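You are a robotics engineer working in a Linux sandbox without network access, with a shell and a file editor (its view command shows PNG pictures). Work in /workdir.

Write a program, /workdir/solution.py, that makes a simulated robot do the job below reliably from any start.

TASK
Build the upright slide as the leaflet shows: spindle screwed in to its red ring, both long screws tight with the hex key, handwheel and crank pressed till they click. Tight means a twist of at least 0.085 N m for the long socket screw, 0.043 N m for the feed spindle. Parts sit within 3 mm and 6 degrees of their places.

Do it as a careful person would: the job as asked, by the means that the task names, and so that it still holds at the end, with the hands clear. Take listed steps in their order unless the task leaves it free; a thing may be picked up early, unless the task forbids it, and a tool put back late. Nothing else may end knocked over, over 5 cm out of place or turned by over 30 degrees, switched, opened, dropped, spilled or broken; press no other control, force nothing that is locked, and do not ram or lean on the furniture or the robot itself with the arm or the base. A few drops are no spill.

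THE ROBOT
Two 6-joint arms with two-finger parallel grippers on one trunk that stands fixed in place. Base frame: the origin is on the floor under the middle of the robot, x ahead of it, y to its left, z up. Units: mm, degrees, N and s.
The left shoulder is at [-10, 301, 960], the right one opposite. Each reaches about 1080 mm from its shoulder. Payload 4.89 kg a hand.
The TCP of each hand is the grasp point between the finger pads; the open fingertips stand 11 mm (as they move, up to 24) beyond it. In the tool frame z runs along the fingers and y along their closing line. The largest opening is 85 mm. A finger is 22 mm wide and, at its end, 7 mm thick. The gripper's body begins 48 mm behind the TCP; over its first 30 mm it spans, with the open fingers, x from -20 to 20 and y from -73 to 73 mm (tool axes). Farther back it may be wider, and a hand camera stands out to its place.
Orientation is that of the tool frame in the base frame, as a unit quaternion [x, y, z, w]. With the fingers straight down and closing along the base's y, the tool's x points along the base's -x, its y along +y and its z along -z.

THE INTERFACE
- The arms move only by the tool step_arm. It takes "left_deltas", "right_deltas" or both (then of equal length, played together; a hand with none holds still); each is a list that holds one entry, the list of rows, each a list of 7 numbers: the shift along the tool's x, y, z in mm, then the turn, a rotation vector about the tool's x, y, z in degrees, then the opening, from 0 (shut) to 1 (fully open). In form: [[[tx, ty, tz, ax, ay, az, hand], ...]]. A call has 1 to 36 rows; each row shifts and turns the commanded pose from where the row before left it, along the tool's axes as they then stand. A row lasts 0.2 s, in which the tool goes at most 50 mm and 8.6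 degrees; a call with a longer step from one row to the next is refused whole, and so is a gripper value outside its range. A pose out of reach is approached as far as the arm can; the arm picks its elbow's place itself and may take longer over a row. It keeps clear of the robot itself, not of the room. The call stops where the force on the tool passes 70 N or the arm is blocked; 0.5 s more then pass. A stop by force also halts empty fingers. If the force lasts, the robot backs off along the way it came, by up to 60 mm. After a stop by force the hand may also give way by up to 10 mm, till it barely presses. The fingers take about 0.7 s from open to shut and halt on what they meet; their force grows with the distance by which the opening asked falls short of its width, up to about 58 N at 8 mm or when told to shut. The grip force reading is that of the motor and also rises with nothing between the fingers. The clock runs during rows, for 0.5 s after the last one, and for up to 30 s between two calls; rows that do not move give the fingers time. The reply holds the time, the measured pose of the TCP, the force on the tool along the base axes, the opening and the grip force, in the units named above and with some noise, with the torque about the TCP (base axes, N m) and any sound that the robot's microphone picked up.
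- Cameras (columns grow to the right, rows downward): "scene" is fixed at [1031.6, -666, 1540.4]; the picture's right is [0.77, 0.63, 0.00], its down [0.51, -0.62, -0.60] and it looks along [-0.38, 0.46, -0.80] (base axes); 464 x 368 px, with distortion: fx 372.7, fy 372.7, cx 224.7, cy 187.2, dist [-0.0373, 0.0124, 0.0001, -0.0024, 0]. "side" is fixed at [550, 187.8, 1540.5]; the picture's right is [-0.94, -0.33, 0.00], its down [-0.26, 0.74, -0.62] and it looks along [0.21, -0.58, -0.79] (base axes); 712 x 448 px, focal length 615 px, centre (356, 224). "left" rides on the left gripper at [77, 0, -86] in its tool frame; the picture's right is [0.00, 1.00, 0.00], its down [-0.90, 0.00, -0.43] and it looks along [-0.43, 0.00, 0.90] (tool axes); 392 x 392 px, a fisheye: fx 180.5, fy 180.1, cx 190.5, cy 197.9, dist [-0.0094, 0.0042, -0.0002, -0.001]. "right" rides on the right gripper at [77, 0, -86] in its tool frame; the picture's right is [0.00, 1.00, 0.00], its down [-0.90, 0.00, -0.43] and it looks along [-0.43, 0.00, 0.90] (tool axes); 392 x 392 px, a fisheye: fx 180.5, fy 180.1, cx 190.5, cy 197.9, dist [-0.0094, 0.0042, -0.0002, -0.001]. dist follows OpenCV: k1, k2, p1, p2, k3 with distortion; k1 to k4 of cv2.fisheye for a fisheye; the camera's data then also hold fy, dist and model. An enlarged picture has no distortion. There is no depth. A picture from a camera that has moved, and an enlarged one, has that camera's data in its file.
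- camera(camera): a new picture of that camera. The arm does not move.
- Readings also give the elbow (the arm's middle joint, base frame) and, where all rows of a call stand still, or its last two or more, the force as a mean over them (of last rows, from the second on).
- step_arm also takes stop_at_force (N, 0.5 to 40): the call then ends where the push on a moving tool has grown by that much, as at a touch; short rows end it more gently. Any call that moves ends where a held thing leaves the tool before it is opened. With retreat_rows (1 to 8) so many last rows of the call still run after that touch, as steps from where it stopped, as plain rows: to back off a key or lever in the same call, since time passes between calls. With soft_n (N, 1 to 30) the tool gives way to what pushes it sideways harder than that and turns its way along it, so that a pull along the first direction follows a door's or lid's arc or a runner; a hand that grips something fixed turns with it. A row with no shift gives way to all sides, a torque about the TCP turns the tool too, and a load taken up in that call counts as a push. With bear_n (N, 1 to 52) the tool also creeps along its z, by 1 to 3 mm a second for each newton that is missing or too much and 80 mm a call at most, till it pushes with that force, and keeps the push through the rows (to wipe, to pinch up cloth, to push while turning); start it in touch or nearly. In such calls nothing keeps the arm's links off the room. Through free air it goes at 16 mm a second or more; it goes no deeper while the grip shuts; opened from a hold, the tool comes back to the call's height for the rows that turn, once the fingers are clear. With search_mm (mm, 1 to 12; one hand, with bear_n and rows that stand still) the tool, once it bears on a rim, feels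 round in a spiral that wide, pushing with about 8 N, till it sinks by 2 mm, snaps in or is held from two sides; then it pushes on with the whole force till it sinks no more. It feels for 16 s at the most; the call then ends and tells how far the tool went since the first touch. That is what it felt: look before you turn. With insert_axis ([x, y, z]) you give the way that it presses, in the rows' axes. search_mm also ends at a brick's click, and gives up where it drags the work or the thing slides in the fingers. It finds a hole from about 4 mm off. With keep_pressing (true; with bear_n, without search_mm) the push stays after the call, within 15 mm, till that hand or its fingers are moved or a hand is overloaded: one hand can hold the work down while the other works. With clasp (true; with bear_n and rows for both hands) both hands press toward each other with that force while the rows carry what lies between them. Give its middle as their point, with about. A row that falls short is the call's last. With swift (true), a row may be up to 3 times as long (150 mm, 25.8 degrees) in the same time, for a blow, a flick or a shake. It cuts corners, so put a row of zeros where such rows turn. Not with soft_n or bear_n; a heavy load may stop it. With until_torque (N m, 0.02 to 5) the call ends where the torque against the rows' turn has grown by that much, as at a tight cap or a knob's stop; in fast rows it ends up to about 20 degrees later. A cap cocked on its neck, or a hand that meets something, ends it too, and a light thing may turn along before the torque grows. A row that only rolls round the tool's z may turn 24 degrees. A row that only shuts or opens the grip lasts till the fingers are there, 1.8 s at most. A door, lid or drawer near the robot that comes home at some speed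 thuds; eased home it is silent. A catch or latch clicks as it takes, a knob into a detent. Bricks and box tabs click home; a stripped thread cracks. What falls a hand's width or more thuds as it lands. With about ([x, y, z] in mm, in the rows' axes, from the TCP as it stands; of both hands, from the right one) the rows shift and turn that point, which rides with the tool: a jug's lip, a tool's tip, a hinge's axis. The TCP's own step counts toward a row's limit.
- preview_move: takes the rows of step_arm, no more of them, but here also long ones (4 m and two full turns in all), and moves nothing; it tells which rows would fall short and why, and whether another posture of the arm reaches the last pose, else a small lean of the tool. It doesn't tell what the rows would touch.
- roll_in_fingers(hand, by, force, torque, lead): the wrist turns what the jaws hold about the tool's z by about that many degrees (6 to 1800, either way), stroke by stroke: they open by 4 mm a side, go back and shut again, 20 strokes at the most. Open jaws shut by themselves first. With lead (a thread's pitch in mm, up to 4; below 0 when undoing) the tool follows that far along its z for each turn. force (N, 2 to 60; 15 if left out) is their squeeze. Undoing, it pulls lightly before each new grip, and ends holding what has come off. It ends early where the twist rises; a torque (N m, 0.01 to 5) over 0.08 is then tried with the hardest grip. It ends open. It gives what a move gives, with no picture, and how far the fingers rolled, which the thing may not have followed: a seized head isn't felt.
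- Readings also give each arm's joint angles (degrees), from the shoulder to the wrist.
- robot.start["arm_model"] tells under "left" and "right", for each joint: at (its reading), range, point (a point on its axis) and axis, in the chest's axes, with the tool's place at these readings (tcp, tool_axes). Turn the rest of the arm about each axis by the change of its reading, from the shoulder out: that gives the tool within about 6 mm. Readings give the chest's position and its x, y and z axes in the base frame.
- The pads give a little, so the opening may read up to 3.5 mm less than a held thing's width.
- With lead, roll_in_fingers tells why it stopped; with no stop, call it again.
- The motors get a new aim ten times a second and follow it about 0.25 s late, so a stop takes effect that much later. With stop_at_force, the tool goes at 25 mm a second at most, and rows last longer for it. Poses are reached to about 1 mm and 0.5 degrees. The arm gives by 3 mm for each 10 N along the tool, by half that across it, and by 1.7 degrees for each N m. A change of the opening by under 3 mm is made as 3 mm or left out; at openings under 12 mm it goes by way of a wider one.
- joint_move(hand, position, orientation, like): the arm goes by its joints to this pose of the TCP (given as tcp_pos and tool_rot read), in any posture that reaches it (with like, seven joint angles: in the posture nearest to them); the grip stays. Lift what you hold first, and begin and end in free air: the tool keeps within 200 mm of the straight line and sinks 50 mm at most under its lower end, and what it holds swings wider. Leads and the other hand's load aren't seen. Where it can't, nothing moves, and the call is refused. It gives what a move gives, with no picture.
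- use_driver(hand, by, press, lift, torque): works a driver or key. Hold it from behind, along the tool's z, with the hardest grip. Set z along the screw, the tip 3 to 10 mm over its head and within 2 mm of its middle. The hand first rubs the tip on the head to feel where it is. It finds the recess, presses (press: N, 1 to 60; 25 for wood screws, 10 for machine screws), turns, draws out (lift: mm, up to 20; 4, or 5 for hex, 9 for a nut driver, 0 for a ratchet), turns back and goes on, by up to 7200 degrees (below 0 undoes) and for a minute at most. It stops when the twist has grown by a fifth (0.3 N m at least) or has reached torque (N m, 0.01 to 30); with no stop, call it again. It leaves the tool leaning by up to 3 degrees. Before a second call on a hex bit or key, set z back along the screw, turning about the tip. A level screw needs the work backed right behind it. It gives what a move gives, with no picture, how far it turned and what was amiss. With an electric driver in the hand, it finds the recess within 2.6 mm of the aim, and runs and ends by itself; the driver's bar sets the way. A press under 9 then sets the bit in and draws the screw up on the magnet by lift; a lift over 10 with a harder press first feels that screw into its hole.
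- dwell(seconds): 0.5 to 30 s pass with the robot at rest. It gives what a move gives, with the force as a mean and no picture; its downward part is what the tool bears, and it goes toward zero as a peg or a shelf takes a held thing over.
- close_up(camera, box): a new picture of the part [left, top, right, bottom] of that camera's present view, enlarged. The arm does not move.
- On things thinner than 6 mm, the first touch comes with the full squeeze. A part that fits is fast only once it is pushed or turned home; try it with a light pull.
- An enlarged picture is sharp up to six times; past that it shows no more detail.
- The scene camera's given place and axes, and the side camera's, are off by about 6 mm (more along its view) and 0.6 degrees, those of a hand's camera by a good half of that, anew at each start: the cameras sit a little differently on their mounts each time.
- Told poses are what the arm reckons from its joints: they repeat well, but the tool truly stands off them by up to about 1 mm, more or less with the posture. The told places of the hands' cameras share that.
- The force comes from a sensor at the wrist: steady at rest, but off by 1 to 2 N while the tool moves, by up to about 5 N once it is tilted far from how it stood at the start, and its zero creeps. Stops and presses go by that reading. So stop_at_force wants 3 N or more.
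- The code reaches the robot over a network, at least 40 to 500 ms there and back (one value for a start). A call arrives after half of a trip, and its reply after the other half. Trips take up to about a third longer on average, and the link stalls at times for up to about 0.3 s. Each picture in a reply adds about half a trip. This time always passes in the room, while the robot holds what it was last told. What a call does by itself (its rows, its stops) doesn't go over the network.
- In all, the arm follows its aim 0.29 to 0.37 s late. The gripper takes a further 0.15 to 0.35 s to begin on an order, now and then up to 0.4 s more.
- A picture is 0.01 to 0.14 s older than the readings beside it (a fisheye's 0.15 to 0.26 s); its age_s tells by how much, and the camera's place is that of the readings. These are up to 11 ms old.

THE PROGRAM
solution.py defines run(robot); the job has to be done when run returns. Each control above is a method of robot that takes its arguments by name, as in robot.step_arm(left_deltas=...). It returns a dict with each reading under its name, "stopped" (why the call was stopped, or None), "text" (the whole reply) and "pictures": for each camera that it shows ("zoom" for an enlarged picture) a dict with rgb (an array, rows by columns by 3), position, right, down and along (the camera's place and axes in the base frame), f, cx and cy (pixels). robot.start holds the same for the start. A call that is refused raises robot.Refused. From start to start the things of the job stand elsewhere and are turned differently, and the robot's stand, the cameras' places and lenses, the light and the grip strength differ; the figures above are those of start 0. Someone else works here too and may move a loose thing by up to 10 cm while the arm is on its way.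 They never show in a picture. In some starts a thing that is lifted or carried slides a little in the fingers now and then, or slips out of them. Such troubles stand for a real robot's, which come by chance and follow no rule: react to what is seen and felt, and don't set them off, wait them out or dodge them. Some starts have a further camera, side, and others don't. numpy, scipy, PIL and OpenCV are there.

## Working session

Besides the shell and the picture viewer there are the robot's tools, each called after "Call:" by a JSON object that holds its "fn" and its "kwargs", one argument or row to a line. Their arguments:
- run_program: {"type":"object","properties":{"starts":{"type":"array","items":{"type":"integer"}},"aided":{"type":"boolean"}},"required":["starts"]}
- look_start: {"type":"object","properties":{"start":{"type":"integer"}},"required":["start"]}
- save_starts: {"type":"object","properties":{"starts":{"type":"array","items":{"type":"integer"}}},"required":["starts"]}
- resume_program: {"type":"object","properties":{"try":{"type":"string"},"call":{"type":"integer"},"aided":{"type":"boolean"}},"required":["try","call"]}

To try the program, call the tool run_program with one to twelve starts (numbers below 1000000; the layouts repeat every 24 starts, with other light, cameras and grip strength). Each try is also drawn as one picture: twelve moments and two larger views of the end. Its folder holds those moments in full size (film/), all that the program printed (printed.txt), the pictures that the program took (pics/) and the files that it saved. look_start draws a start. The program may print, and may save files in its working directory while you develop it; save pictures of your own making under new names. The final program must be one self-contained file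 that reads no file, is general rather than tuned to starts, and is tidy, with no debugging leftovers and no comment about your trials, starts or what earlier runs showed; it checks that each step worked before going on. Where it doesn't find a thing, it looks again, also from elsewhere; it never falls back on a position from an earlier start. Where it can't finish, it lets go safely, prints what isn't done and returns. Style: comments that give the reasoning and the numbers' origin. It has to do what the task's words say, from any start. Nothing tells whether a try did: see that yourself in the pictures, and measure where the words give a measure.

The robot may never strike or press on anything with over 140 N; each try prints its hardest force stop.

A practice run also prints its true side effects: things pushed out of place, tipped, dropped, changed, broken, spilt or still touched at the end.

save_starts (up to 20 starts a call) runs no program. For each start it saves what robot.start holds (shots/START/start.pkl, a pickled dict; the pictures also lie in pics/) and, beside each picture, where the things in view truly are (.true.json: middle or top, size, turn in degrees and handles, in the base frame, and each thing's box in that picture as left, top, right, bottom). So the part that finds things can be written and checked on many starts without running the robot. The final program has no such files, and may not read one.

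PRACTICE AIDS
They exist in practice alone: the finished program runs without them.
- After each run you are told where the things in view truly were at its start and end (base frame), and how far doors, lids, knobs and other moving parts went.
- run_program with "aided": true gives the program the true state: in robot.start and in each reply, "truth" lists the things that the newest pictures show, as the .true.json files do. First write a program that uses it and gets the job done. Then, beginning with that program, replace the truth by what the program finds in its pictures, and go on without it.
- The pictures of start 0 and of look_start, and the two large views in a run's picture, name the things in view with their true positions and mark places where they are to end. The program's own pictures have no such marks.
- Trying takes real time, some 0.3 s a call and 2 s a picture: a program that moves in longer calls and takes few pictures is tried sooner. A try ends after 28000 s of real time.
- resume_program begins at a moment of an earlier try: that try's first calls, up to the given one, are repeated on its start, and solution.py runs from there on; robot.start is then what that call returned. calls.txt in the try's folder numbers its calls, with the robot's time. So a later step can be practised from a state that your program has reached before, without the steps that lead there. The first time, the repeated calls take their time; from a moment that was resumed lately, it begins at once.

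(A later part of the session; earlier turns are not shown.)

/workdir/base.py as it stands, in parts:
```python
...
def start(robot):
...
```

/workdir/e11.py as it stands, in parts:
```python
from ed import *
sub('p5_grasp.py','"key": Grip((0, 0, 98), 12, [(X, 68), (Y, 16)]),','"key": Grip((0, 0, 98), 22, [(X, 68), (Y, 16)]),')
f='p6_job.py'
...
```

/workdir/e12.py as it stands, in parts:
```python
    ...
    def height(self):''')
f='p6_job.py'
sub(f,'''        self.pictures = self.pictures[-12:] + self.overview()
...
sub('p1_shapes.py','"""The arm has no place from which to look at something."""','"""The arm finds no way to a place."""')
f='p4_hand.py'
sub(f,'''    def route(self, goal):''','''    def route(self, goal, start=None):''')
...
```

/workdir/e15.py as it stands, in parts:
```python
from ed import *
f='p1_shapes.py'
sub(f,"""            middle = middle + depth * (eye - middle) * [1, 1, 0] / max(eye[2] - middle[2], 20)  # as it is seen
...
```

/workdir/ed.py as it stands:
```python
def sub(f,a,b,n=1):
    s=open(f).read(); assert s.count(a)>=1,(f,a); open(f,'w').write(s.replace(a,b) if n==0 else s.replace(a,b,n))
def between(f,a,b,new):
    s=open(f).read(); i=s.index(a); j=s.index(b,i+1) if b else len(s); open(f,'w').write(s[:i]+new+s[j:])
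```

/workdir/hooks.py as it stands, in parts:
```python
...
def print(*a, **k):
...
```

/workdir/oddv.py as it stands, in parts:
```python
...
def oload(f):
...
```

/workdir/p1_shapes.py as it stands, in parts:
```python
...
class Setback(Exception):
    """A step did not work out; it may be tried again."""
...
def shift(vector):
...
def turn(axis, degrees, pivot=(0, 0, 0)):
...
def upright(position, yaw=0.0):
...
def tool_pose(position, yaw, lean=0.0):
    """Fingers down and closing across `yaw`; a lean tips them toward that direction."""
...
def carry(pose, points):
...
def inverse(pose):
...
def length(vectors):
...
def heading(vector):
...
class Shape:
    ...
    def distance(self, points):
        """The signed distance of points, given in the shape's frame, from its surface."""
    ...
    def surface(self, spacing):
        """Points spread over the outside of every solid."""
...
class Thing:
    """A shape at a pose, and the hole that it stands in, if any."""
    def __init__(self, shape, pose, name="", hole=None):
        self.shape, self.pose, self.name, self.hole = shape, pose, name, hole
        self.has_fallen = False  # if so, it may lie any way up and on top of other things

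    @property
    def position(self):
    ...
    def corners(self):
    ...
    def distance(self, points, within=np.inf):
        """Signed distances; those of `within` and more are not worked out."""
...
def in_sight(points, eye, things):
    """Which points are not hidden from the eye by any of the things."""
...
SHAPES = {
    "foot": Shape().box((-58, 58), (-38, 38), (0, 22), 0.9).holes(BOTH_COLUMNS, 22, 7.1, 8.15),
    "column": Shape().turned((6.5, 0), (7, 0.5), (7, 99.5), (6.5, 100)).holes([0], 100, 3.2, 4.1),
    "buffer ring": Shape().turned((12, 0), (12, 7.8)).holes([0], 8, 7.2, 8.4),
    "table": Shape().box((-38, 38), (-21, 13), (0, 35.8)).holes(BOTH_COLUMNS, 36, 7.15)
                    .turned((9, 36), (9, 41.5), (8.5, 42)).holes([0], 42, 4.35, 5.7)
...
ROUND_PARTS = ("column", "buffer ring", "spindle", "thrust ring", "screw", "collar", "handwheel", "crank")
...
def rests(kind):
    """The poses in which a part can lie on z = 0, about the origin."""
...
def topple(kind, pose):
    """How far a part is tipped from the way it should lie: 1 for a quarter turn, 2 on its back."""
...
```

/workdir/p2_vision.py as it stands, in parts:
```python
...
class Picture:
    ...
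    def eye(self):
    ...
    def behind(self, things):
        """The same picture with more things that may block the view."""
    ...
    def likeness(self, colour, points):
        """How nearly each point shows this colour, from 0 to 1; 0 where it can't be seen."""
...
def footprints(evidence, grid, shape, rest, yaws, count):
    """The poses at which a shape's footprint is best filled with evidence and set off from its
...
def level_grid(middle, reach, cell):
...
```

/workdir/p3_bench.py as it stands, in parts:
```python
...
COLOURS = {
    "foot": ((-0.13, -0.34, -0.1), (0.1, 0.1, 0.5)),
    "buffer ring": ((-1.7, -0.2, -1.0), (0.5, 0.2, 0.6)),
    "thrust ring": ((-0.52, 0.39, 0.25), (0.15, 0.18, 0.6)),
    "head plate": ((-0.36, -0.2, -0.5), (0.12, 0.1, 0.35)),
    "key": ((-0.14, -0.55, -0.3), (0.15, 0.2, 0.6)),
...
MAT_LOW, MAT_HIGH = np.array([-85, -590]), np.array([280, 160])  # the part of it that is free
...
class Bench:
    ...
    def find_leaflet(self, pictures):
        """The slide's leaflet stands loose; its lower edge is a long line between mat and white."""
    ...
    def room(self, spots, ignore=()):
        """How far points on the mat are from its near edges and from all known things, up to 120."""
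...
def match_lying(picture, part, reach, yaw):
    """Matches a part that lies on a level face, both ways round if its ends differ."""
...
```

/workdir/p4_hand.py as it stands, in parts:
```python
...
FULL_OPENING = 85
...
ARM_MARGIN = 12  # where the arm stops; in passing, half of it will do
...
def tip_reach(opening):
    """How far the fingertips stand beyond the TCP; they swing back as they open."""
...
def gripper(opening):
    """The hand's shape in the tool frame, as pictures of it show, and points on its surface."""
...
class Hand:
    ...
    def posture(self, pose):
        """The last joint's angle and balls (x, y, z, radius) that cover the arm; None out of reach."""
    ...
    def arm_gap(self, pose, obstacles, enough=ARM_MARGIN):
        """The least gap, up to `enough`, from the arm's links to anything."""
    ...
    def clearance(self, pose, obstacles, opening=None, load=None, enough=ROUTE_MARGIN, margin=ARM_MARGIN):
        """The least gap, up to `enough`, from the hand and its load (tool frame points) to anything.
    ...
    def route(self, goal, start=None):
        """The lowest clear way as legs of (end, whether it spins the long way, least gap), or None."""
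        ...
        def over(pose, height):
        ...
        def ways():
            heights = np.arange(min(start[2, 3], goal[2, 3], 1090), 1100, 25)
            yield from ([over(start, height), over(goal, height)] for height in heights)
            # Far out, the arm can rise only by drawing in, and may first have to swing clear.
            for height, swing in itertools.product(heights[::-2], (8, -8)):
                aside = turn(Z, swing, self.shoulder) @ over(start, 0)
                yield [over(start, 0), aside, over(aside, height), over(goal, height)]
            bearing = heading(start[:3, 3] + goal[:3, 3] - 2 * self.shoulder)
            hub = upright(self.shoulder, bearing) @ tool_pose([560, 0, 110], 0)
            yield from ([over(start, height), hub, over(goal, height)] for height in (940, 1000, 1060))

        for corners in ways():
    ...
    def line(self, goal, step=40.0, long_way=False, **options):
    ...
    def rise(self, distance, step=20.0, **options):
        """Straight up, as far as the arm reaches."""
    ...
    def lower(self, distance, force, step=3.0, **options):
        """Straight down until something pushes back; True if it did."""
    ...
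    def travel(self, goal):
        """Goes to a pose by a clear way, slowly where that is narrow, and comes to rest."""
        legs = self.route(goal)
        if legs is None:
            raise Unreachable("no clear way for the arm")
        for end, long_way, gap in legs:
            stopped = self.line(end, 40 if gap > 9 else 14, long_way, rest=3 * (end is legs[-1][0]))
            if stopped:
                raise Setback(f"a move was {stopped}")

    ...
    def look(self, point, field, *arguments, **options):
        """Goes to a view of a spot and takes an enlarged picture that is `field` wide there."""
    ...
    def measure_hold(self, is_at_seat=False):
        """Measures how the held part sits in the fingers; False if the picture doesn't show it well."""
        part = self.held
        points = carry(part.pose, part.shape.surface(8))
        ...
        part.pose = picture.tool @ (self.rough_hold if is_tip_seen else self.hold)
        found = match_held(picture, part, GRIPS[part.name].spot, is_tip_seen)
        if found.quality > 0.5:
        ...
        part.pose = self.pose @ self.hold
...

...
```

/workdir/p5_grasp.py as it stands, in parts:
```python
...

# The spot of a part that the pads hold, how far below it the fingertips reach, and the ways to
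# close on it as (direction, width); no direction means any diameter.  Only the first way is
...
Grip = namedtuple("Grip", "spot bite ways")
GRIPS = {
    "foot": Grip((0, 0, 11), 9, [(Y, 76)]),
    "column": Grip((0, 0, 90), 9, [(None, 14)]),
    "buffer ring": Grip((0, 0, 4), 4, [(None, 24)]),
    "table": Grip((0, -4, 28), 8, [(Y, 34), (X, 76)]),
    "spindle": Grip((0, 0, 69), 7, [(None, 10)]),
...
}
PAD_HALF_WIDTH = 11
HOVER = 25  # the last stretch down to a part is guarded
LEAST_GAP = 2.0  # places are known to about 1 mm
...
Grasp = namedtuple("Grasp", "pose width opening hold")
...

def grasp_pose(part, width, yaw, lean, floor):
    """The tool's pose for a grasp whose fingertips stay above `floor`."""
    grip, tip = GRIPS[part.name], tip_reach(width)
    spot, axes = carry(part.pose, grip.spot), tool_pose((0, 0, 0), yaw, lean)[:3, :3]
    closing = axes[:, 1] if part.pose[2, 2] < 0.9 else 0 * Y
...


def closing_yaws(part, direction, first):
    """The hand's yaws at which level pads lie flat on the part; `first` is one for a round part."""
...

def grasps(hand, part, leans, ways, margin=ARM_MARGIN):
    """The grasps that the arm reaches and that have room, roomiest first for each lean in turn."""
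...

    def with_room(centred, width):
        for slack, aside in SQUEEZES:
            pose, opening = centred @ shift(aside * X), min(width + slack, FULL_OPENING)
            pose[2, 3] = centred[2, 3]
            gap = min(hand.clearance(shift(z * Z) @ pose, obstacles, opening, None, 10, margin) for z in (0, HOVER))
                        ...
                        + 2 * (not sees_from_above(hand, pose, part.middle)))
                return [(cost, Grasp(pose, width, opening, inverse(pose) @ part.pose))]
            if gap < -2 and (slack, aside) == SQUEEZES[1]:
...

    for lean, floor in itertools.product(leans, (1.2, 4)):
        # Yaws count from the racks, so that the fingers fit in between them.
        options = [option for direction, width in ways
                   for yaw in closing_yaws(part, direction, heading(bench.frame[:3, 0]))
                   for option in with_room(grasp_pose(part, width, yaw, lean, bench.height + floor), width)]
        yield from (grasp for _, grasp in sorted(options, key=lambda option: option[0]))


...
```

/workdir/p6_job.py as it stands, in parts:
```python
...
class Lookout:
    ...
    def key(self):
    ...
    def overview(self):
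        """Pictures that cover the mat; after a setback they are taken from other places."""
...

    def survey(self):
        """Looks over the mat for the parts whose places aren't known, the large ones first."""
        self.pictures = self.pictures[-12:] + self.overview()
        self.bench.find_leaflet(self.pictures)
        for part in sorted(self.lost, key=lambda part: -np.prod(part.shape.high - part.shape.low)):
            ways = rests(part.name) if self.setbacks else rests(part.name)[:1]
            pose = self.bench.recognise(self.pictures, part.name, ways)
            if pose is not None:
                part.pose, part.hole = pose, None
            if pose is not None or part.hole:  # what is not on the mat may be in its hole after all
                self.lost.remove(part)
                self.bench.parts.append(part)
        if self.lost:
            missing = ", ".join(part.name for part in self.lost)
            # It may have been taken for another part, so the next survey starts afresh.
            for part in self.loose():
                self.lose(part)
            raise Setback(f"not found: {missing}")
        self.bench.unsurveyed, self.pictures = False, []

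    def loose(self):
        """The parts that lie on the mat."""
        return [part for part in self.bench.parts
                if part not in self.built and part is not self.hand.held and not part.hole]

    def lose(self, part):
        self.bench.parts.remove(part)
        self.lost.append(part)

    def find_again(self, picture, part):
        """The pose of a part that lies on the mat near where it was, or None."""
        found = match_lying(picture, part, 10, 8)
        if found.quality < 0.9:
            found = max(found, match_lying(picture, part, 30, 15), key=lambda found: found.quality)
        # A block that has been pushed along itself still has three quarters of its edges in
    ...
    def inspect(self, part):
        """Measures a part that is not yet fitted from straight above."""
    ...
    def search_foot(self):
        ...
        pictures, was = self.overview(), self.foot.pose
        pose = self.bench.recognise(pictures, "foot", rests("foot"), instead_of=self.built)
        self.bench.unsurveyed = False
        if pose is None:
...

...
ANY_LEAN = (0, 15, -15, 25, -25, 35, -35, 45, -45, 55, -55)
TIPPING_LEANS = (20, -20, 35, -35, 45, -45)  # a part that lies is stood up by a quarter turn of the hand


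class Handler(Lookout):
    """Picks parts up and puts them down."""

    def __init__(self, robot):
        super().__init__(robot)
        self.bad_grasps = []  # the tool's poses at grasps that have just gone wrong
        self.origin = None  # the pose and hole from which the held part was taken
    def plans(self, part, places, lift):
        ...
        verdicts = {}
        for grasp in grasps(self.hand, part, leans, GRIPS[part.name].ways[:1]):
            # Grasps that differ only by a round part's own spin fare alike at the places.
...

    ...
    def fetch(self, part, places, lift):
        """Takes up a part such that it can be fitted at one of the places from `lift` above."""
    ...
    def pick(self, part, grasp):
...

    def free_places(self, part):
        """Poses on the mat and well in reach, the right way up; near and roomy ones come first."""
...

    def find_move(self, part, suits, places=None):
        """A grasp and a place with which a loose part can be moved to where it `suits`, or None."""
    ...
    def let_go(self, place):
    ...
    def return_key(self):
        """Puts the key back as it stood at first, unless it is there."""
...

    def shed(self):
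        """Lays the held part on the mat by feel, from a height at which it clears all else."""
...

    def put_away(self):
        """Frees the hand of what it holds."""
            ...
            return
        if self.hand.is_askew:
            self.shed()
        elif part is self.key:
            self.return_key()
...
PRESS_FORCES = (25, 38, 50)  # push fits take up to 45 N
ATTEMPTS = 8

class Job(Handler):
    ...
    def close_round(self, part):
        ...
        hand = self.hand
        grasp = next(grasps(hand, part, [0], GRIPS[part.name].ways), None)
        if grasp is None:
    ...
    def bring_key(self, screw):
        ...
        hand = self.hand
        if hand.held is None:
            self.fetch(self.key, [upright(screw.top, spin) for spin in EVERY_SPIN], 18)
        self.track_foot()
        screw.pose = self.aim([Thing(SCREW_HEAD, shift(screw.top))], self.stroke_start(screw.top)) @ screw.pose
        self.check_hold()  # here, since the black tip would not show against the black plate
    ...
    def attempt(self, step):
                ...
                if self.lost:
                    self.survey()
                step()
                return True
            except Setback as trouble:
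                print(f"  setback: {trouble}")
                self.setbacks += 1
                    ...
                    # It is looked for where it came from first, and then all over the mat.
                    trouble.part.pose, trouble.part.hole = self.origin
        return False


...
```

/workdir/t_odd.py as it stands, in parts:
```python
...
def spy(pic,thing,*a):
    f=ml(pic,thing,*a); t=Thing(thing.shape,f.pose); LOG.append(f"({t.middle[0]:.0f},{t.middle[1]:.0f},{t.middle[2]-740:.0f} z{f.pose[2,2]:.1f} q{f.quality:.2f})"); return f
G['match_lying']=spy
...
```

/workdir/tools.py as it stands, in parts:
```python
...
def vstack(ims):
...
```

View /workdir/tmp/v.png

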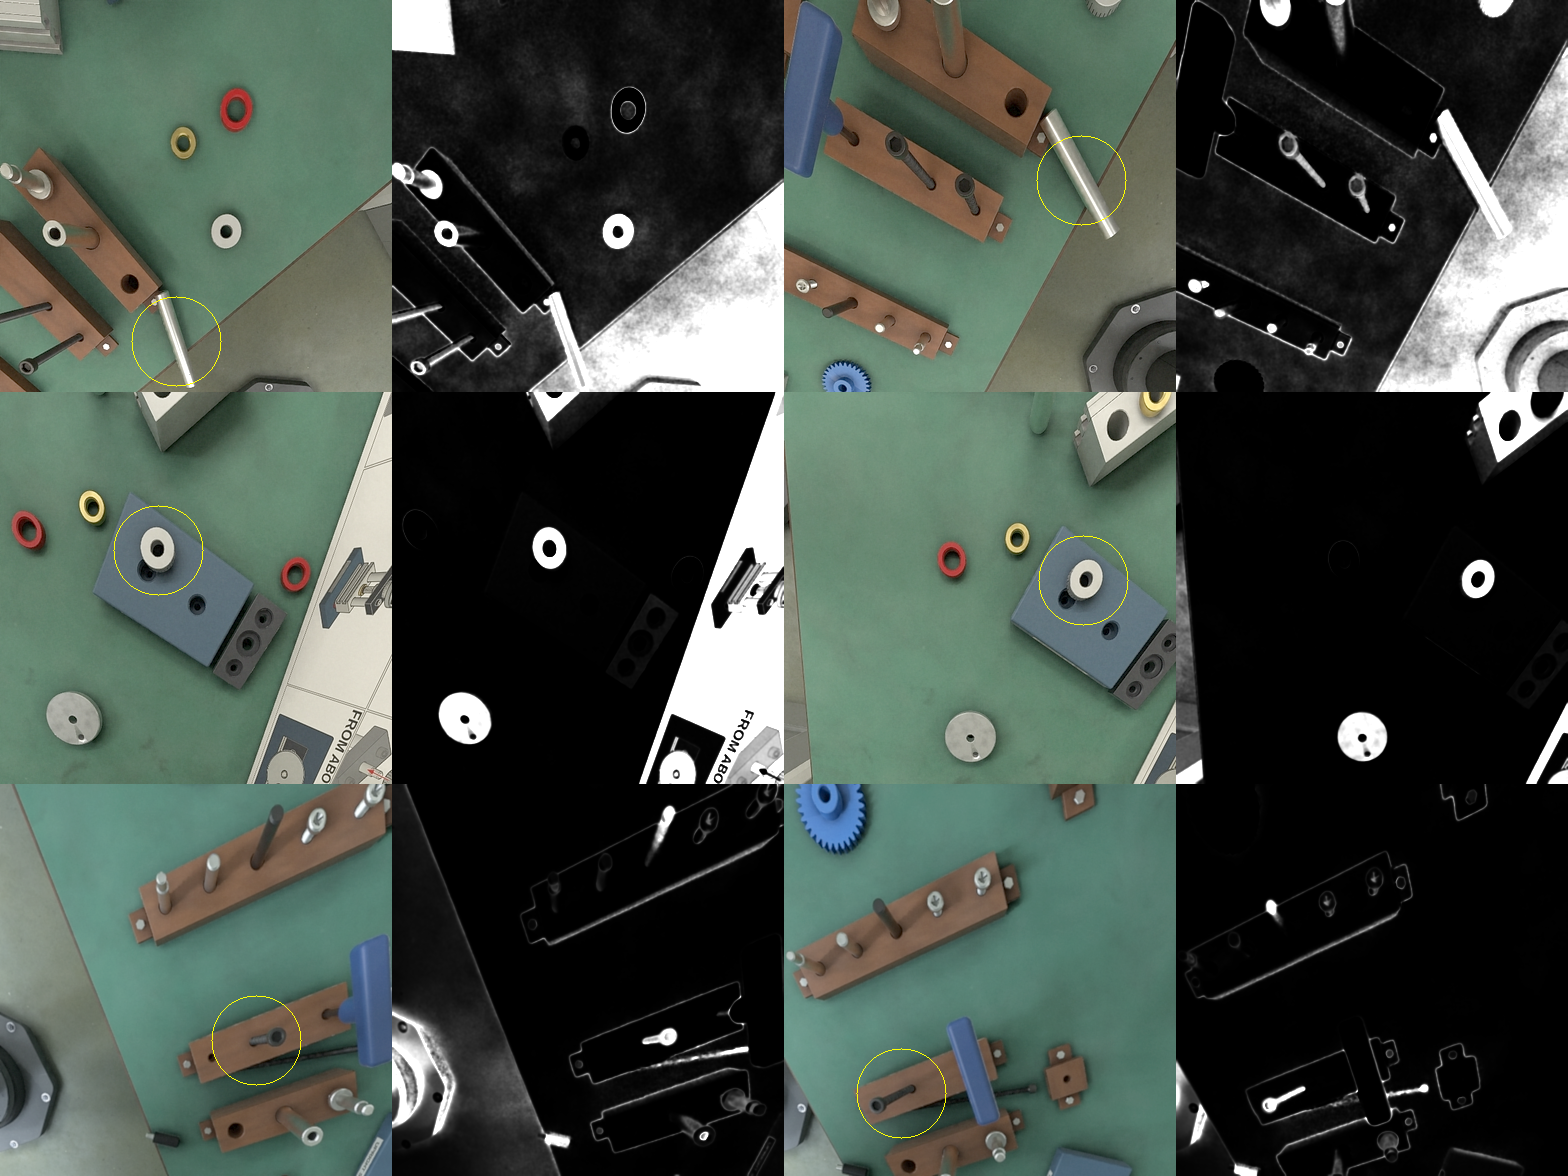

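```bash
cd /workdir && cat > e16.py <<'EOF'
from ed import *
f='p3_bench.py'
between(f,"    def recognise(self","def match_lying",'''    def proposals(self, pictures, part, instead_of):
        """Poses on the mat at which a part's footprint shows its colour, as (score, picture, pose)."""
        ways, ignore = rests(part.name)[:1], [part, *instead_of]
        if part.has_fallen:  # the racks, their tabs and the foot are broad enough to keep it up
            ways = rests(part.name)
            ignore += self.fixtures[1:3] + [other for other in self.parts if other.name == "foot"]
        for picture, rest in itertools.product(pictures, ways):
            top = Thing(part.shape, rest).corners()[:, 2].max()
            ray = picture.ray(np.array(picture.tone.shape[1::-1]) / 2)
            grid = level_grid(picture.eye + ray * (self.height + 0.8 * top - picture.eye[2]) / ray[2], 230, 2)
            evidence = 2 * picture.likeness(COLOURS[part.name], grid) - 1
            yaws = [0] if part.name in ROUND_PARTS and abs(rest[2, 2]) > 0.99 else range(0, 360, 10)
            for score, pose in footprints(evidence, grid, part.shape, rest, yaws, 4):
                pose = shift(-0.8 * top * Z) @ pose
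                if score > 0.2 and self.room(Thing(part.shape, pose).middle, ignore) > 3:
                    yield score, picture, pose

    def recognise(self, pictures, part, instead_of=()):
        """The poses at which the pictures show a loose part, one for each place, the likeliest first.

        Its colour and footprint propose places, and its edges decide between them.
        """
        others = [other for other in self.known if other is not part and other not in instead_of]
        tries, found = (3 + len(rests(part.name))) if part.has_fallen else 3, []

        def near(thing, entries):
            return [other for _, other in entries if length((other.middle - thing.middle)[:2]) < 25]

        for score, picture, pose in sorted(self.proposals(pictures, part, instead_of), key=lambda entry: -entry[0]):
            thing = Thing(part.shape, pose, part.name)
            if len(found) < 5 * tries and len(near(thing, found)) < tries:
                thing.pose = landed(thing, picture.eye, others) if part.has_fallen else pose
                if in_sight(thing.middle[None], picture.eye, others).all():
                    thing.pose, quality, _ = match_lying(picture.behind(others), thing, 9, 12)
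                    # Holes go right through, so a part on its back passes for upright as well.
                    favour = 1 + 0.08 * (thing.pose[2, 2] < -0.9 and part.name != "table")
                    found.append((score * favour * quality * (quality > 0.6), thing))
        found.sort(key=lambda entry: -entry[0])
        return [thing.pose for i, (merit, thing) in enumerate(found) if merit > 0.15 and not near(thing, found[:i])]


def landed(part, eye, others):
    """The pose of a fallen part that seems to lie on the mat, if other things in fact hold it up.

    That is the lowest along the line of sight, a rod at any slope, at which it cuts into none
    of them, give or take the error of its place.  It lies no higher than the racks are.
    """
    middle, axis = part.middle, part.pose[:3, 2]
    ray, slopes, errors = (eye - middle) / (eye - middle)[2], [0], [0 * X, 3 * X, -3 * X, 3 * Y, -3 * Y]
    if part.shape.is_rod and abs(axis[2]) < 0.5:
        slopes, errors = sorted(range(-36, 37, 3), key=abs), errors + [8 * axis, -8 * axis]
    poses = [turn(np.cross(axis, Z), slope, middle) @ part.pose for slope in slopes]
    points = np.array([carry(pose, part.shape.surface(7)) for pose in poses])[:, None] + np.array(errors)[:, None]
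    near = [other for other in others if other.distance(points[0, 0], 20).min() < 20]
    for lift in range(0, 42, 2):
        gaps = [other.distance(points + lift * ray, 1).min(-1) for other in near]
        fits = np.min([np.ones(points.shape[:2]), *gaps], 0).max(-1) > -0.8
        if fits.any():
            return shift(lift * ray) @ poses[fits.argmax()]
    return part.pose


''')
EOF
python3 e16.py; sed -i 's/q{f.quality:.2f})"); return f/s{sys._getframe(1).f_locals["score"]:.2f} q{f.quality:.2f})""") if f.quality>0.6 else 0; return f/; s/LOG.append(f"(/LOG.append(f"""(/' t_odd.py; sed -i 's/f_locals\["score"\]/f_locals['"'score'"']/' t_odd.py; python3 t_odd.py runs/042*/odd*.pkl
```

```text
runs/042_start192/odd010.pkl table [525. -51.  21.] 180 -6.0
   overview [] 23.6s
      
   close [] 1.2s
      
runs/042_start192/odd016.pkl screw [ 716. -120.  806.] 4 -122.0
   overview [([51.0, -33.0, -59.0], 90), ([11.0, -86.0, -43.0], 105), ([-22.0, 45.0, -37.0], 108), ([10.0, -54.0, -59.0], 90), ([152.0, -200.0, -49.0], 90), ([-23.0, -263.0, -59.0], 90), ([14.0, -1.0, -25.0], 90), ([57.0, 95.0, -51.0], 90)] 5.0s
       (767,-153,7 z0.0 s0.62 q0.75) (768,-154,7 z0.0 s0.53 q0.78) (727,-206,23 z-0.3 s0.37 q0.80) (779,-157,13 z-0.1 s0.36 q0.85) (752,-148,25 z-0.3 s0.33 q0.68) (798,-157,13 z-0.1 s0.31 q0.66) (727,-206,23 z-0.3 s0.31 q0.75) (693,-383,7 z-0.0 s0.28 q0.65) (730,-121,41 z-0.0 s0.26 q0.69) (694,-75,29 z-0.3 s0.24 q0.86) (868,-320,17 z0.0 s0.22 q0.84) (726,-174,7 z0.0 s0.21 q0.94) (773,-25,15 z0.0 s0.21 q0.76)
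   close [([53.0, -29.0, -59.0], 90), ([57.0, 94.0, -57.0], 90)] 0.5s
       (769,-149,7 z-0.0 s0.29 q0.78) (773,-26,9 z0.0 s0.20 q0.83)
runs/042_start205/odd005.pkl column [ 617. -131.  748.] 94 -125.0
   overview [([160.0, -28.0, 79.0], 0), ([244.0, -108.0, 43.0], 0), ([-8.0, -426.0, 43.0], 0)] 3.4s
       (777,-159,87 z1.0 s0.69 q0.76) (861,-239,51 z1.0 s0.55 q0.73) (609,-557,51 z1.0 s0.53 q0.70)
   close [([0.0, -0.0, 2.0], 84)] 0.5s
       (617,-131,10 z0.1 s0.43 q0.97)
runs/042_start205/odd009.pkl buffer ring [ 969. -279.  744.] 180 39.0
   overview [([-229.0, -8.0, 1.0], 0), ([-0.0, 1.0, 1.0], 0)] 3.2s
       (740,-287,5 z1.0 s0.61 q1.00) (969,-278,5 z1.0 s0.59 q1.00) (740,-287,5 z1.0 s0.59 q1.00) (980,-280,13 z0.0 s0.58 q0.61) (740,-287,5 z1.0 s0.56 q1.00) (741,-280,13 z0.0 s0.56 q0.95) (750,-291,13 z0.0 s0.22 q0.91)
   close [([-0.0, 0.0, 1.0], 0)] 0.5s
       (969,-279,5 z1.0 s0.56 q0.96) (953,-281,13 z0.0 s0.51 q0.60)
runs/042_start205/odd015.pkl head plate [ 940. -339.  748.] 180 69.0
   overview [([0.0, -0.0, 1.0], 180), ([-85.0, 163.0, 9.0], 90)] 13.8s
       (940,-340,9 z1.0 s0.80 q0.95) (940,-339,9 z-1.0 s0.80 q0.97) (936,-349,9 z1.0 s0.55 q0.69) (922,-362,39 z0.0 s0.48 q0.71) (928,-380,39 z0.0 s0.48 q0.62) (855,-176,17 z0.0 s0.45 q0.78) (858,-182,9 z1.0 s0.27 q0.60) (860,-182,9 z-1.0 s0.27 q0.66)
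   close [([0.0, -0.0, 1.0], 180)] 1.5s
       (940,-340,9 z1.0 s0.83 q0.93) (940,-339,9 z-1.0 s0.83 q0.94) (933,-356,39 z0.0 s0.52 q0.63)
runs/042_start205/odd020.pkl collar [ 852. -287.  768.] 0 11.0
   overview [([-1.0, -0.0, 1.0], 0), ([-203.0, 139.0, -12.0], 90), ([-15.0, 87.0, -14.0], 90), ([5.0, 126.0, -14.0], 90), ([39.0, 108.0, -14.0], 90), ([-73.0, 147.0, 15.0], 0)] 5.3s
       (643,-149,14 z0.0 s0.84 q0.66) (649,-148,16 z0.0 s0.79 q0.90) (635,-139,14 z0.0 s0.75 q0.90) (650,-146,16 z0.0 s0.73 q0.69) (651,-146,16 z0.0 s0.73 q0.84) (852,-287,29 z1.0 s0.73 q0.97) (851,-287,29 z1.0 s0.72 q1.00) (623,-130,14 z0.0 s0.67 q0.65) (827,-188,14 z0.0 s0.62 q0.64) (837,-200,14 z0.0 s0.61 q0.76) (891,-179,14 z0.0 s0.60 q0.63) (857,-161,14 z0.0 s0.60 q0.64) (773,-141,50 z0.0 s0.47 q0.62) (779,-140,43 z1.0 s0.43 q0.76) (775,-140,43 z1.0 s0.36 q0.77)
   close [([0.0, -0.0, 1.0], 0)] 0.5s
       (852,-287,29 z1.0 s0.66 q0.99)
runs/042_start205/odd023.pkl handwheel [ 839. -369.  766.] 90 64.0
   overview [([-1.0, -1.0, 2.0], 90), ([-202.0, 223.0, 2.0], 90), ([21.0, 200.0, 2.0], 90), ([-169.0, 214.0, 38.0], 90), ([-230.0, 245.0, 2.0], 90)] 8.1s
       (860,-169,28 z0.0 s0.64 q0.80) (875,-182,28 z0.0 s0.63 q0.69) (843,-183,28 z0.0 s0.62 q0.82) (838,-370,28 z0.0 s0.59 q0.97) (637,-146,28 z0.0 s0.58 q0.91) (839,-369,28 z0.0 s0.58 q0.88) (834,-367,28 z0.0 s0.57 q0.91) (839,-369,28 z0.0 s0.56 q0.85) (609,-124,28 z0.0 s0.55 q0.68) (638,-135,28 z0.0 s0.52 q0.72) (670,-155,64 z0.0 s0.48 q0.78) (879,-174,9 z1.0 s0.45 q0.78) (879,-174,9 z-1.0 s0.45 q0.74) (853,-199,9 z1.0 s0.44 q0.66) (854,-199,9 z-1.0 s0.44 q0.67)
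   close [([-0.0, -0.0, 2.0], 90)] 0.9s
       (839,-369,28 z0.0 s0.59 q0.88)
```

```bash
cd /workdir && cat > e17.py <<'EOF'
from ed import *
f='p3_bench.py'
sub(f,"""            evidence = 2 * picture.likeness(COLOURS[part.name], grid) - 1
""","""            is_mat = (carry(inverse(self.frame), grid)[..., :2] > MAT_LOW).all(-1)  # the floor is as grey as steel
            evidence = (2 * picture.likeness(COLOURS[part.name], grid) - 1) * is_mat
""")
sub(f,"footprints(evidence, grid, part.shape, rest, yaws, 4)","footprints(evidence, grid, part.shape, rest, yaws, 8)")
f='p1_shapes.py'
sub(f,"""        self.has_fallen = False  # if so, it may lie any way up and on top of other things
""","""        self.has_fallen = False  # if so, it may lie any way up and on top of other things
        self.missed_at = []  # where it was thought to lie since then, but was not got hold of
""")
f='p5_grasp.py'
sub(f,"""PAD_HALF_WIDTH = 11
""","""# Other places along a rod, and its width there, for when it has fallen into a narrow spot.
SPARE_SPOTS = {"column": [(50, 14), (10, 14)], "spindle": [(20, 10), (8, 10)],
               "screw": [(95, 6), (60, 6), (30, 6), (8, 6)], "key": [(45, 5.4), (8, 5.4)]}
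PAD_HALF_WIDTH = 11
""")
sub(f,'''def grasp_pose(part, width, yaw, lean, floor):
    """The tool's pose for a grasp whose fingertips stay above `floor`."""
    grip, tip = GRIPS[part.name], tip_reach(width)
''','''def grips(kind, spare=False):
    """The grips on a part, each with one way to close."""
    grip = GRIPS[kind]
    return ([grip._replace(ways=[way]) for way in grip.ways]
            + [Grip((0, 0, z), 9, [(None, width)]) for z, width in SPARE_SPOTS.get(kind, ()) if spare])


def grasp_pose(part, grip, width, yaw, lean, floor):
    """The tool's pose for a grasp whose fingertips stay above `floor`."""
    tip = tip_reach(width)
''')
sub(f,"def grasps(hand, part, leans, ways, margin=ARM_MARGIN):","def grasps(hand, part, leans, grip, margin=ARM_MARGIN):")
sub(f,"""    for lean, floor in itertools.product(leans, (1.2, 4)):
        # Yaws count from the racks, so that the fingers fit in between them.
        options = [option for direction, width in ways
                   for yaw in closing_yaws(part, direction, heading(bench.frame[:3, 0]))
                   for option in with_room(grasp_pose(part, width, yaw, lean, bench.height + floor), width)]
""","""    bottom = max(bench.height, part.corners()[:, 2].min()) if part.has_fallen else bench.height
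    for lean, floor in itertools.product(leans, (1.2, 4)):
        # Yaws count from the racks, so that the fingers fit in between them.
        options = [option for direction, width in grip.ways
                   for yaw in closing_yaws(part, direction, heading(bench.frame[:3, 0]))
                   for option in with_room(grasp_pose(part, grip, width, yaw, lean, bottom + floor), width)]
""")
EOF
python3 e17.py; python3 t_odd.py runs/042*/odd005.pkl | cut -c1-400
```

```text
runs/042_start205/odd005.pkl column [ 617. -131.  748.] 94 -125.0
   overview [([160.0, -28.0, 79.0], 0), ([244.0, -108.0, 43.0], 0)] 3.6s
       (777,-159,87 z1.0 s0.69 q0.76) (861,-239,51 z1.0 s0.55 q0.73)
   close [([0.0, -0.0, 2.0], 84)] 0.8s
       (617,-131,10 z0.1 s0.46 q0.97)
```

```bash
cd /workdir && cat > e18.py <<'EOF'
from ed import *
f='p5_grasp.py'
between(f,"# The spot of a part that the pads hold","PAD_HALF_WIDTH = 11",'''# The spot of a part that the pads hold, how far below it the fingertips reach, its width, and
# the direction in which they close; none means any diameter.  A part is fitted by its first
# grip, which is high enough for the fingers to clear what is built.  The others are for moving it.
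Grip = namedtuple("Grip", "spot bite width direction", defaults=[None])
GRIPS = {
    "foot": [Grip((0, 0, 11), 9, 76, Y)],
    "column": [Grip((0, 0, z), 9, 14) for z in (90, 50, 10)],
    "buffer ring": [Grip((0, 0, 4), 4, 24)],
    "table": [Grip((0, -4, 28), 8, 34, Y), Grip((0, -4, 28), 8, 76, X)],
    "spindle": [Grip((0, 0, z), 7, 10) for z in (69, 20, 8)],
    "thrust ring": [Grip((0, 0, 4), 4, 20)],
    "head plate": [Grip((0, 0, 8), 6, 32, Y), Grip((0, 0, 8), 6, 76, X)],
    "screw": [Grip((0, 0, 121), 7, 10), *[Grip((0, 0, z), 7, 6) for z in (60, 95, 30, 8)]],
    # Gripped lengthwise, the key's handle hides none of its shaft from the camera.
    "key": [Grip((0, 0, 98), 22, 68, X), Grip((0, 0, 98), 22, 16, Y), Grip((0, 0, 45), 7, 5.4)],
    "collar": [Grip((0, 0, 6), 4, 26)],
    "handwheel": [Grip((0, 0, 10), 7, 54)],
    "crank": [Grip((0, 0, 28), 7, 13), Grip((0, 0, 28), 7, 36, Z)],
}
''')
between(f,"def grips(kind","    spot, axes = carry",'''def grasp_pose(part, grip, yaw, lean, floor):
    """The tool's pose for a grasp whose fingertips stay above `floor`."""
    tip = tip_reach(grip.width)
''')
sub(f,"    def with_room(centred, width):\n","    def with_room(centred):\n")
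sub(f,"min(width + slack, FULL_OPENING)\n            pose[2","min(grip.width + slack, FULL_OPENING)\n            pose[2")
sub(f,"Grasp(pose, width, opening, inverse(pose) @ part.pose)","Grasp(pose, grip.width, opening, inverse(pose) @ part.pose)")
between(f,"    bottom = max(bench.height","        yield from (grasp for _",'''    bottom = max(bench.height, part.corners()[:, 2].min())
    for lean, floor in itertools.product(leans, (1.2, 4)):
        # Yaws count from the racks, so that the fingers fit in between them.
        options = [option for yaw in closing_yaws(part, grip.direction, heading(bench.frame[:3, 0]))
                   for option in with_room(grasp_pose(part, grip, yaw, lean, bottom + floor))]
''')
f='p4_hand.py'
sub(f,"GRIPS[part.name].spot","GRIPS[part.name][0].spot")
sub(f,"""            stopped = self.line(end, 40 if gap > 9 else 14, long_way, rest=3 * (end is legs[-1][0]))
""","""            # A part that slips out flies on at the hand's speed, so loads are carried at 0.1 m/s.
            step = 14 if gap <= 9 else 20 if self.held else 40
            stopped = self.line(end, step, long_way, rest=3 * (end is legs[-1][0]))
""")
sub(f,"""            bearing = heading(start[:3, 3] + goal[:3, 3] - 2 * self.shoulder)
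            hub = upright(self.shoulder, bearing) @ tool_pose([560, 0, 110], 0)
            yield from ([over(start, height), hub, over(goal, height)] for height in (940, 1000, 1060))
""","""            # Last come ways round by a hub, which had better be over the bench.
            bearing = heading(start[:3, 3] + goal[:3, 3] - 2 * self.shoulder)
            for reach, height in itertools.product((760, 660, 560), (940, 1000, 1060)):
                hub = upright(self.shoulder, bearing) @ tool_pose([reach, 0, 110], 0)
                yield [over(start, height), hub, over(goal, height)]
""")
f='p6_job.py'
between(f,"    def survey(self):","    def loose(self):",'''    def survey(self):
        """Looks over the mat for the parts whose places aren't known, the large ones first."""
        self.pictures = self.pictures[-12:] + self.overview()
        self.bench.find_leaflet(self.pictures)
        for part in sorted(self.lost, key=lambda part: -np.prod(part.shape.high - part.shape.low)):
            poses = self.bench.recognise(self.pictures, part)
            if part.has_fallen:  # with so many ways to lie, only a close look tells
                poses.sort(key=lambda pose: sum(length(pose[:3, 3] - spot) < 25 for spot in part.missed_at))
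                poses = filter(lambda pose: pose is not None, (self.look_for(part, pose) for pose in poses[:4]))
            pose = next(iter(poses), None)
            if pose is not None:
                part.pose, part.hole = pose, None
            if pose is not None or part.hole:  # what is not on the mat may be in its hole after all
                self.lost.remove(part)
                self.bench.parts.append(part)
        if self.lost:
            missing = ", ".join(part.name for part in self.lost)
            for part in self.lost:
                part.has_fallen = True
            # It may have been taken for another part, so the next survey starts afresh.
            for part in self.loose():
                self.lose(part)
            raise Setback(f"not found: {missing}")
        self.bench.unsurveyed, self.pictures = False, []

    def look_for(self, part, pose):
        """How a fallen part lies that is thought to have about this pose; None if it isn't there."""
        spot, field = Thing(part.shape, pose).middle, length(part.shape.high - part.shape.low) + 50
        with contextlib.suppress(Unreachable):
            picture = self.hand.look(spot, field, max(160, 1.45 * field))
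            return next(iter(self.bench.recognise([picture], part, least_quality=0.72)), None)
        return None

''')
sub(f,'''        pose = self.bench.recognise(pictures, "foot", rests("foot"), instead_of=self.built)
''','''        pose = next(iter(self.bench.recognise(pictures, self.foot, instead_of=self.built)), None)
''')
sub(f,"GRIPS[part.name].ways[:1]):","GRIPS[part.name][0]):")
sub(f,"GRIPS[part.name].spot","GRIPS[part.name][0].spot")
sub(f,"grasps(hand, part, [0], GRIPS[part.name].ways)","grasps(hand, part, [0], GRIPS[part.name][0])")
between(f,"    def free_places(self, part):","    def find_move(",'''    def free_spots(self, part):
        """Points on the mat and well in reach at which a part can lie; near and roomy ones come first."""
        hand, bench = self.hand, self.bench
        spots = carry(bench.frame, [[x, y, 0] for x in range(-40, 250, 25) for y in range(-440, 140, 25)])
        reach = length((spots - hand.shoulder)[:, :2])
        room = bench.room(spots, [part]) - np.sort(part.shape.high - part.shape.low)[1] / 2
        fixed = hand.obstacles(ignore=bench.parts)
        arm_room = [hand.arm_gap(tool_pose(spot + 30 * Z, 0), fixed, 30) for spot in spots]
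        usable = (reach > 520) & (reach < 840) & (room > 12) & (np.array(arm_room) > ARM_MARGIN + 8)
        cost = length(spots - part.middle) - 6 * np.minimum(room, 60) + 2 * np.maximum(reach - 760, 0)
        return spots[usable][np.argsort(cost[usable])][:60]

    def free_places(self, part):
        """Poses at those points, the right way up."""
        rest = rests(part.name)[0]
        yaw = heading(part.pose[:3, :3] @ rest[0, :3])
        return [upright(spot, yaw + spin) @ rest
                for spot in self.free_spots(part) for spin in sorted(range(-150, 181, 30), key=abs)]

    def any_grasps(self, part, leans=ANY_LEAN):
        """Grasps that will do for moving a part; the hand leans and the arm comes as close as need be."""
        for margin, grip in itertools.product((ARM_MARGIN, ARM_MARGIN / 2), GRIPS[part.name]):
            yield from itertools.islice(grasps(self.hand, part, leans, grip, margin), 6)

''')
between(f,"    def shed(self):","    def put_away(self):",'''    def laying_poses(self, lean):
        """The poses, the roomiest first, in which the leaning hand or its load all but touches the mat."""
        hand, part, options = self.hand, self.hand.held, []
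        obstacles, with_bench = hand.obstacles(ignore=self.bench.fixtures[:1]), hand.obstacles()
        load, opening = carry(hand.hold, part.shape.surface(8)), round(min(hand.width + 12, FULL_OPENING))
        low = carry(tool_pose((0, 0, 0), 0, lean), np.vstack([gripper(opening)[1], load]))[:, 2].min()
        for spot, yaw in itertools.product(self.free_spots(part), range(0, 360, 20)):
            pose = tool_pose(spot + (2 - low) * Z, yaw, lean)
            pose = shift((spot - carry(pose, load).mean(0)) * [1, 1, 0]) @ pose
            if hand.arm_gap(pose, with_bench) >= ARM_MARGIN:
                gap = hand.clearance(pose, obstacles, opening, load, 25)
                options += [(gap + min(self.bench.room(spot, [part]), 80) / 4, pose)] * int(gap > 8)
        return [pose for _, pose in sorted(options, key=lambda option: -option[0])]

    def shed(self):
        """Lays a part that is held askew on the mat by feel, as nearly the right way up as may be."""
        hand, part = self.hand, self.hand.held
        for lean in sorted(LAYING_LEANS, key=lambda lean: abs(topple(part.name, leaning(hand.hold, lean)))):
            for pose in self.laying_poses(lean)[:12]:
                height = max(HOVER, hand.pose[2, 3] - pose[2, 3])
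                if hand.posture(shift(height * Z) @ pose) and hand.route(shift(height * Z) @ pose) is not None:
                    hand.travel(shift(height * Z) @ pose)
                    hand.lower(height + 30, force=5, step=2.5)
                    part.has_fallen = True
                    return self.let_go(part.pose)
        raise Setback(f"no room to put the {part.name} down")

    def recover(self, part):
        """Finds a part that has fallen, and gets it to lie on the mat as a loose part should."""
        for _ in range(5):
            if part.hole:
                self.inspect(part)
                break
            pose = self.look_for(part, part.pose)
            if pose is None:
                self.lose(part)
                raise Setback(f"the {part.name} is not where it was")
            part.pose = pose
            # The third row of a pose holds its tilt and its height.
            lies_flat = any(np.allclose(pose[2] - [0, 0, 0, self.bench.height], rest[2], atol=0.02)
                            for rest in rests(part.name))
            if lies_flat and topple(part.name, pose) < 0.5:
                break
            self.rescue(part)
        else:
            raise Setback(f"the {part.name} does not come to lie properly")
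        part.has_fallen = False

    def rescue(self, part):
        """Lays a part that has toppled or lies on top of something on a clear spot.

        Taken up with the hand leaning one way and let go with it leaning the other, it turns by
        up to 120 degrees, after which even one that was on its back drops the right way up.
        """
        def rights_it(grasp):
            return min(topple(part.name, leaning(grasp.hold, lean)) for lean in LAYING_LEANS) < 0.7

        options = self.any_grasps(part)
        if topple(part.name, part.pose) > 0.5:
            righting = (grasp for lean in (45, -45, 35, -35, 20, -20) for grasp in self.any_grasps(part, [lean]))
            options = itertools.chain(filter(rights_it, righting), options)
        grasp = next(filter(self.is_usable, options), None)
        try:
            if grasp is None:
                self.bad_grasps.clear()
                raise Setback(f"no way to take hold of the {part.name}")
            self.pick(part, grasp)
        except Setback:
            part.missed_at.append(part.position)
            if len(part.missed_at) % 2 == 0:  # it may be something else that lies here
                self.lose(part)
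            raise
        self.hand.is_askew = True
        self.shed()

''')
sub(f,"""        if self.hand.is_askew:
            self.shed()
""","""        if self.hand.is_askew:  # so high up, it clears all else however it hangs
            self.hand.rise(max(self.bench.height + 300 - self.hand.pose[2, 3], 0), stop_at_force=10)
            self.shed()
""")
sub(f,"""by a quarter turn of the hand

""","""by a quarter turn of the hand
LAYING_LEANS = (0, 15, -15, 30, -30, 45, -45, -55, -65, -75)  # past 45, the camera would touch the mat


def leaning(hold, lean):
    \"\"\"How a part that is held like this stands if the hand has this lean.\"\"\"
    return tool_pose((0, 0, 0), 0, lean) @ hold

""")
sub(f,"""        if hand.held is None:
            self.fetch(self.key, [upright""","""        if hand.held is None:
            if not self.key.hole:  # where it lies, it can't be gripped from behind
                self.return_key()
            self.fetch(self.key, [upright""")
sub(f,"""                    self.survey()
                step()
""","""                    self.survey()
                for part in [part for part in self.bench.parts if part.has_fallen]:
                    self.recover(part)
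                step()
""")
sub(f,"""                    trouble.part.pose, trouble.part.hole = self.origin
""","""                    trouble.part.pose, trouble.part.hole = self.origin
                    trouble.part.has_fallen = True
""")
sub(f,"ATTEMPTS = 8","ATTEMPTS = 12")
f='p3_bench.py'
sub(f,"def recognise(self, pictures, part, instead_of=()):","def recognise(self, pictures, part, instead_of=(), least_quality=0.6):")
sub(f,"(quality > 0.6), thing))","(quality > least_quality), thing))")
EOF
python3 e18.py; cat > t_odd3.py <<'EOF'
from oddv import *
m=oload(sys.argv[1]); b=m['bench']; part=Thing(SHAPES[m['kind']],None,m['kind']); part.has_fallen=True; c=np.array(m['truth']['centre'])
for s,p,pose in b.proposals(m['overview'],part,()):
    t=Thing(part.shape,pose,part.name)
    if length((t.middle-c)[:2])<60:
        t.pose=landed(t,p.eye,b.known); f=match_lying(p.behind(b.known),t,9,12); print(round(s,2),t.middle-c,t.pose[2,2],in_sight(t.middle[None],p.eye,b.known),f.quality)
EOF
python3 t_odd3.py runs/042*/odd005.pkl
```

```text
0.48 [1.31 0.79 0.06] 6.123233995736766e-17 [ True] 0.9293150703540274
0.57 [38.88  4.27 43.13] 1.0 [ True] 0.5231174986470093
0.5 [26.88 10.27 43.13] 1.0 [ True] 0.25135011773770805
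0.39 [ -3.12 -41.73  43.13] 1.0 [ True] 0.33651842421336553
0.43 [ 0.4  -1.6   2.06] -0.05233595624294377 [ True] 0.9196979995048933
0.6 [ 38.56 -27.41  43.13] 1.0 [ True] 0.5753208660959783
```

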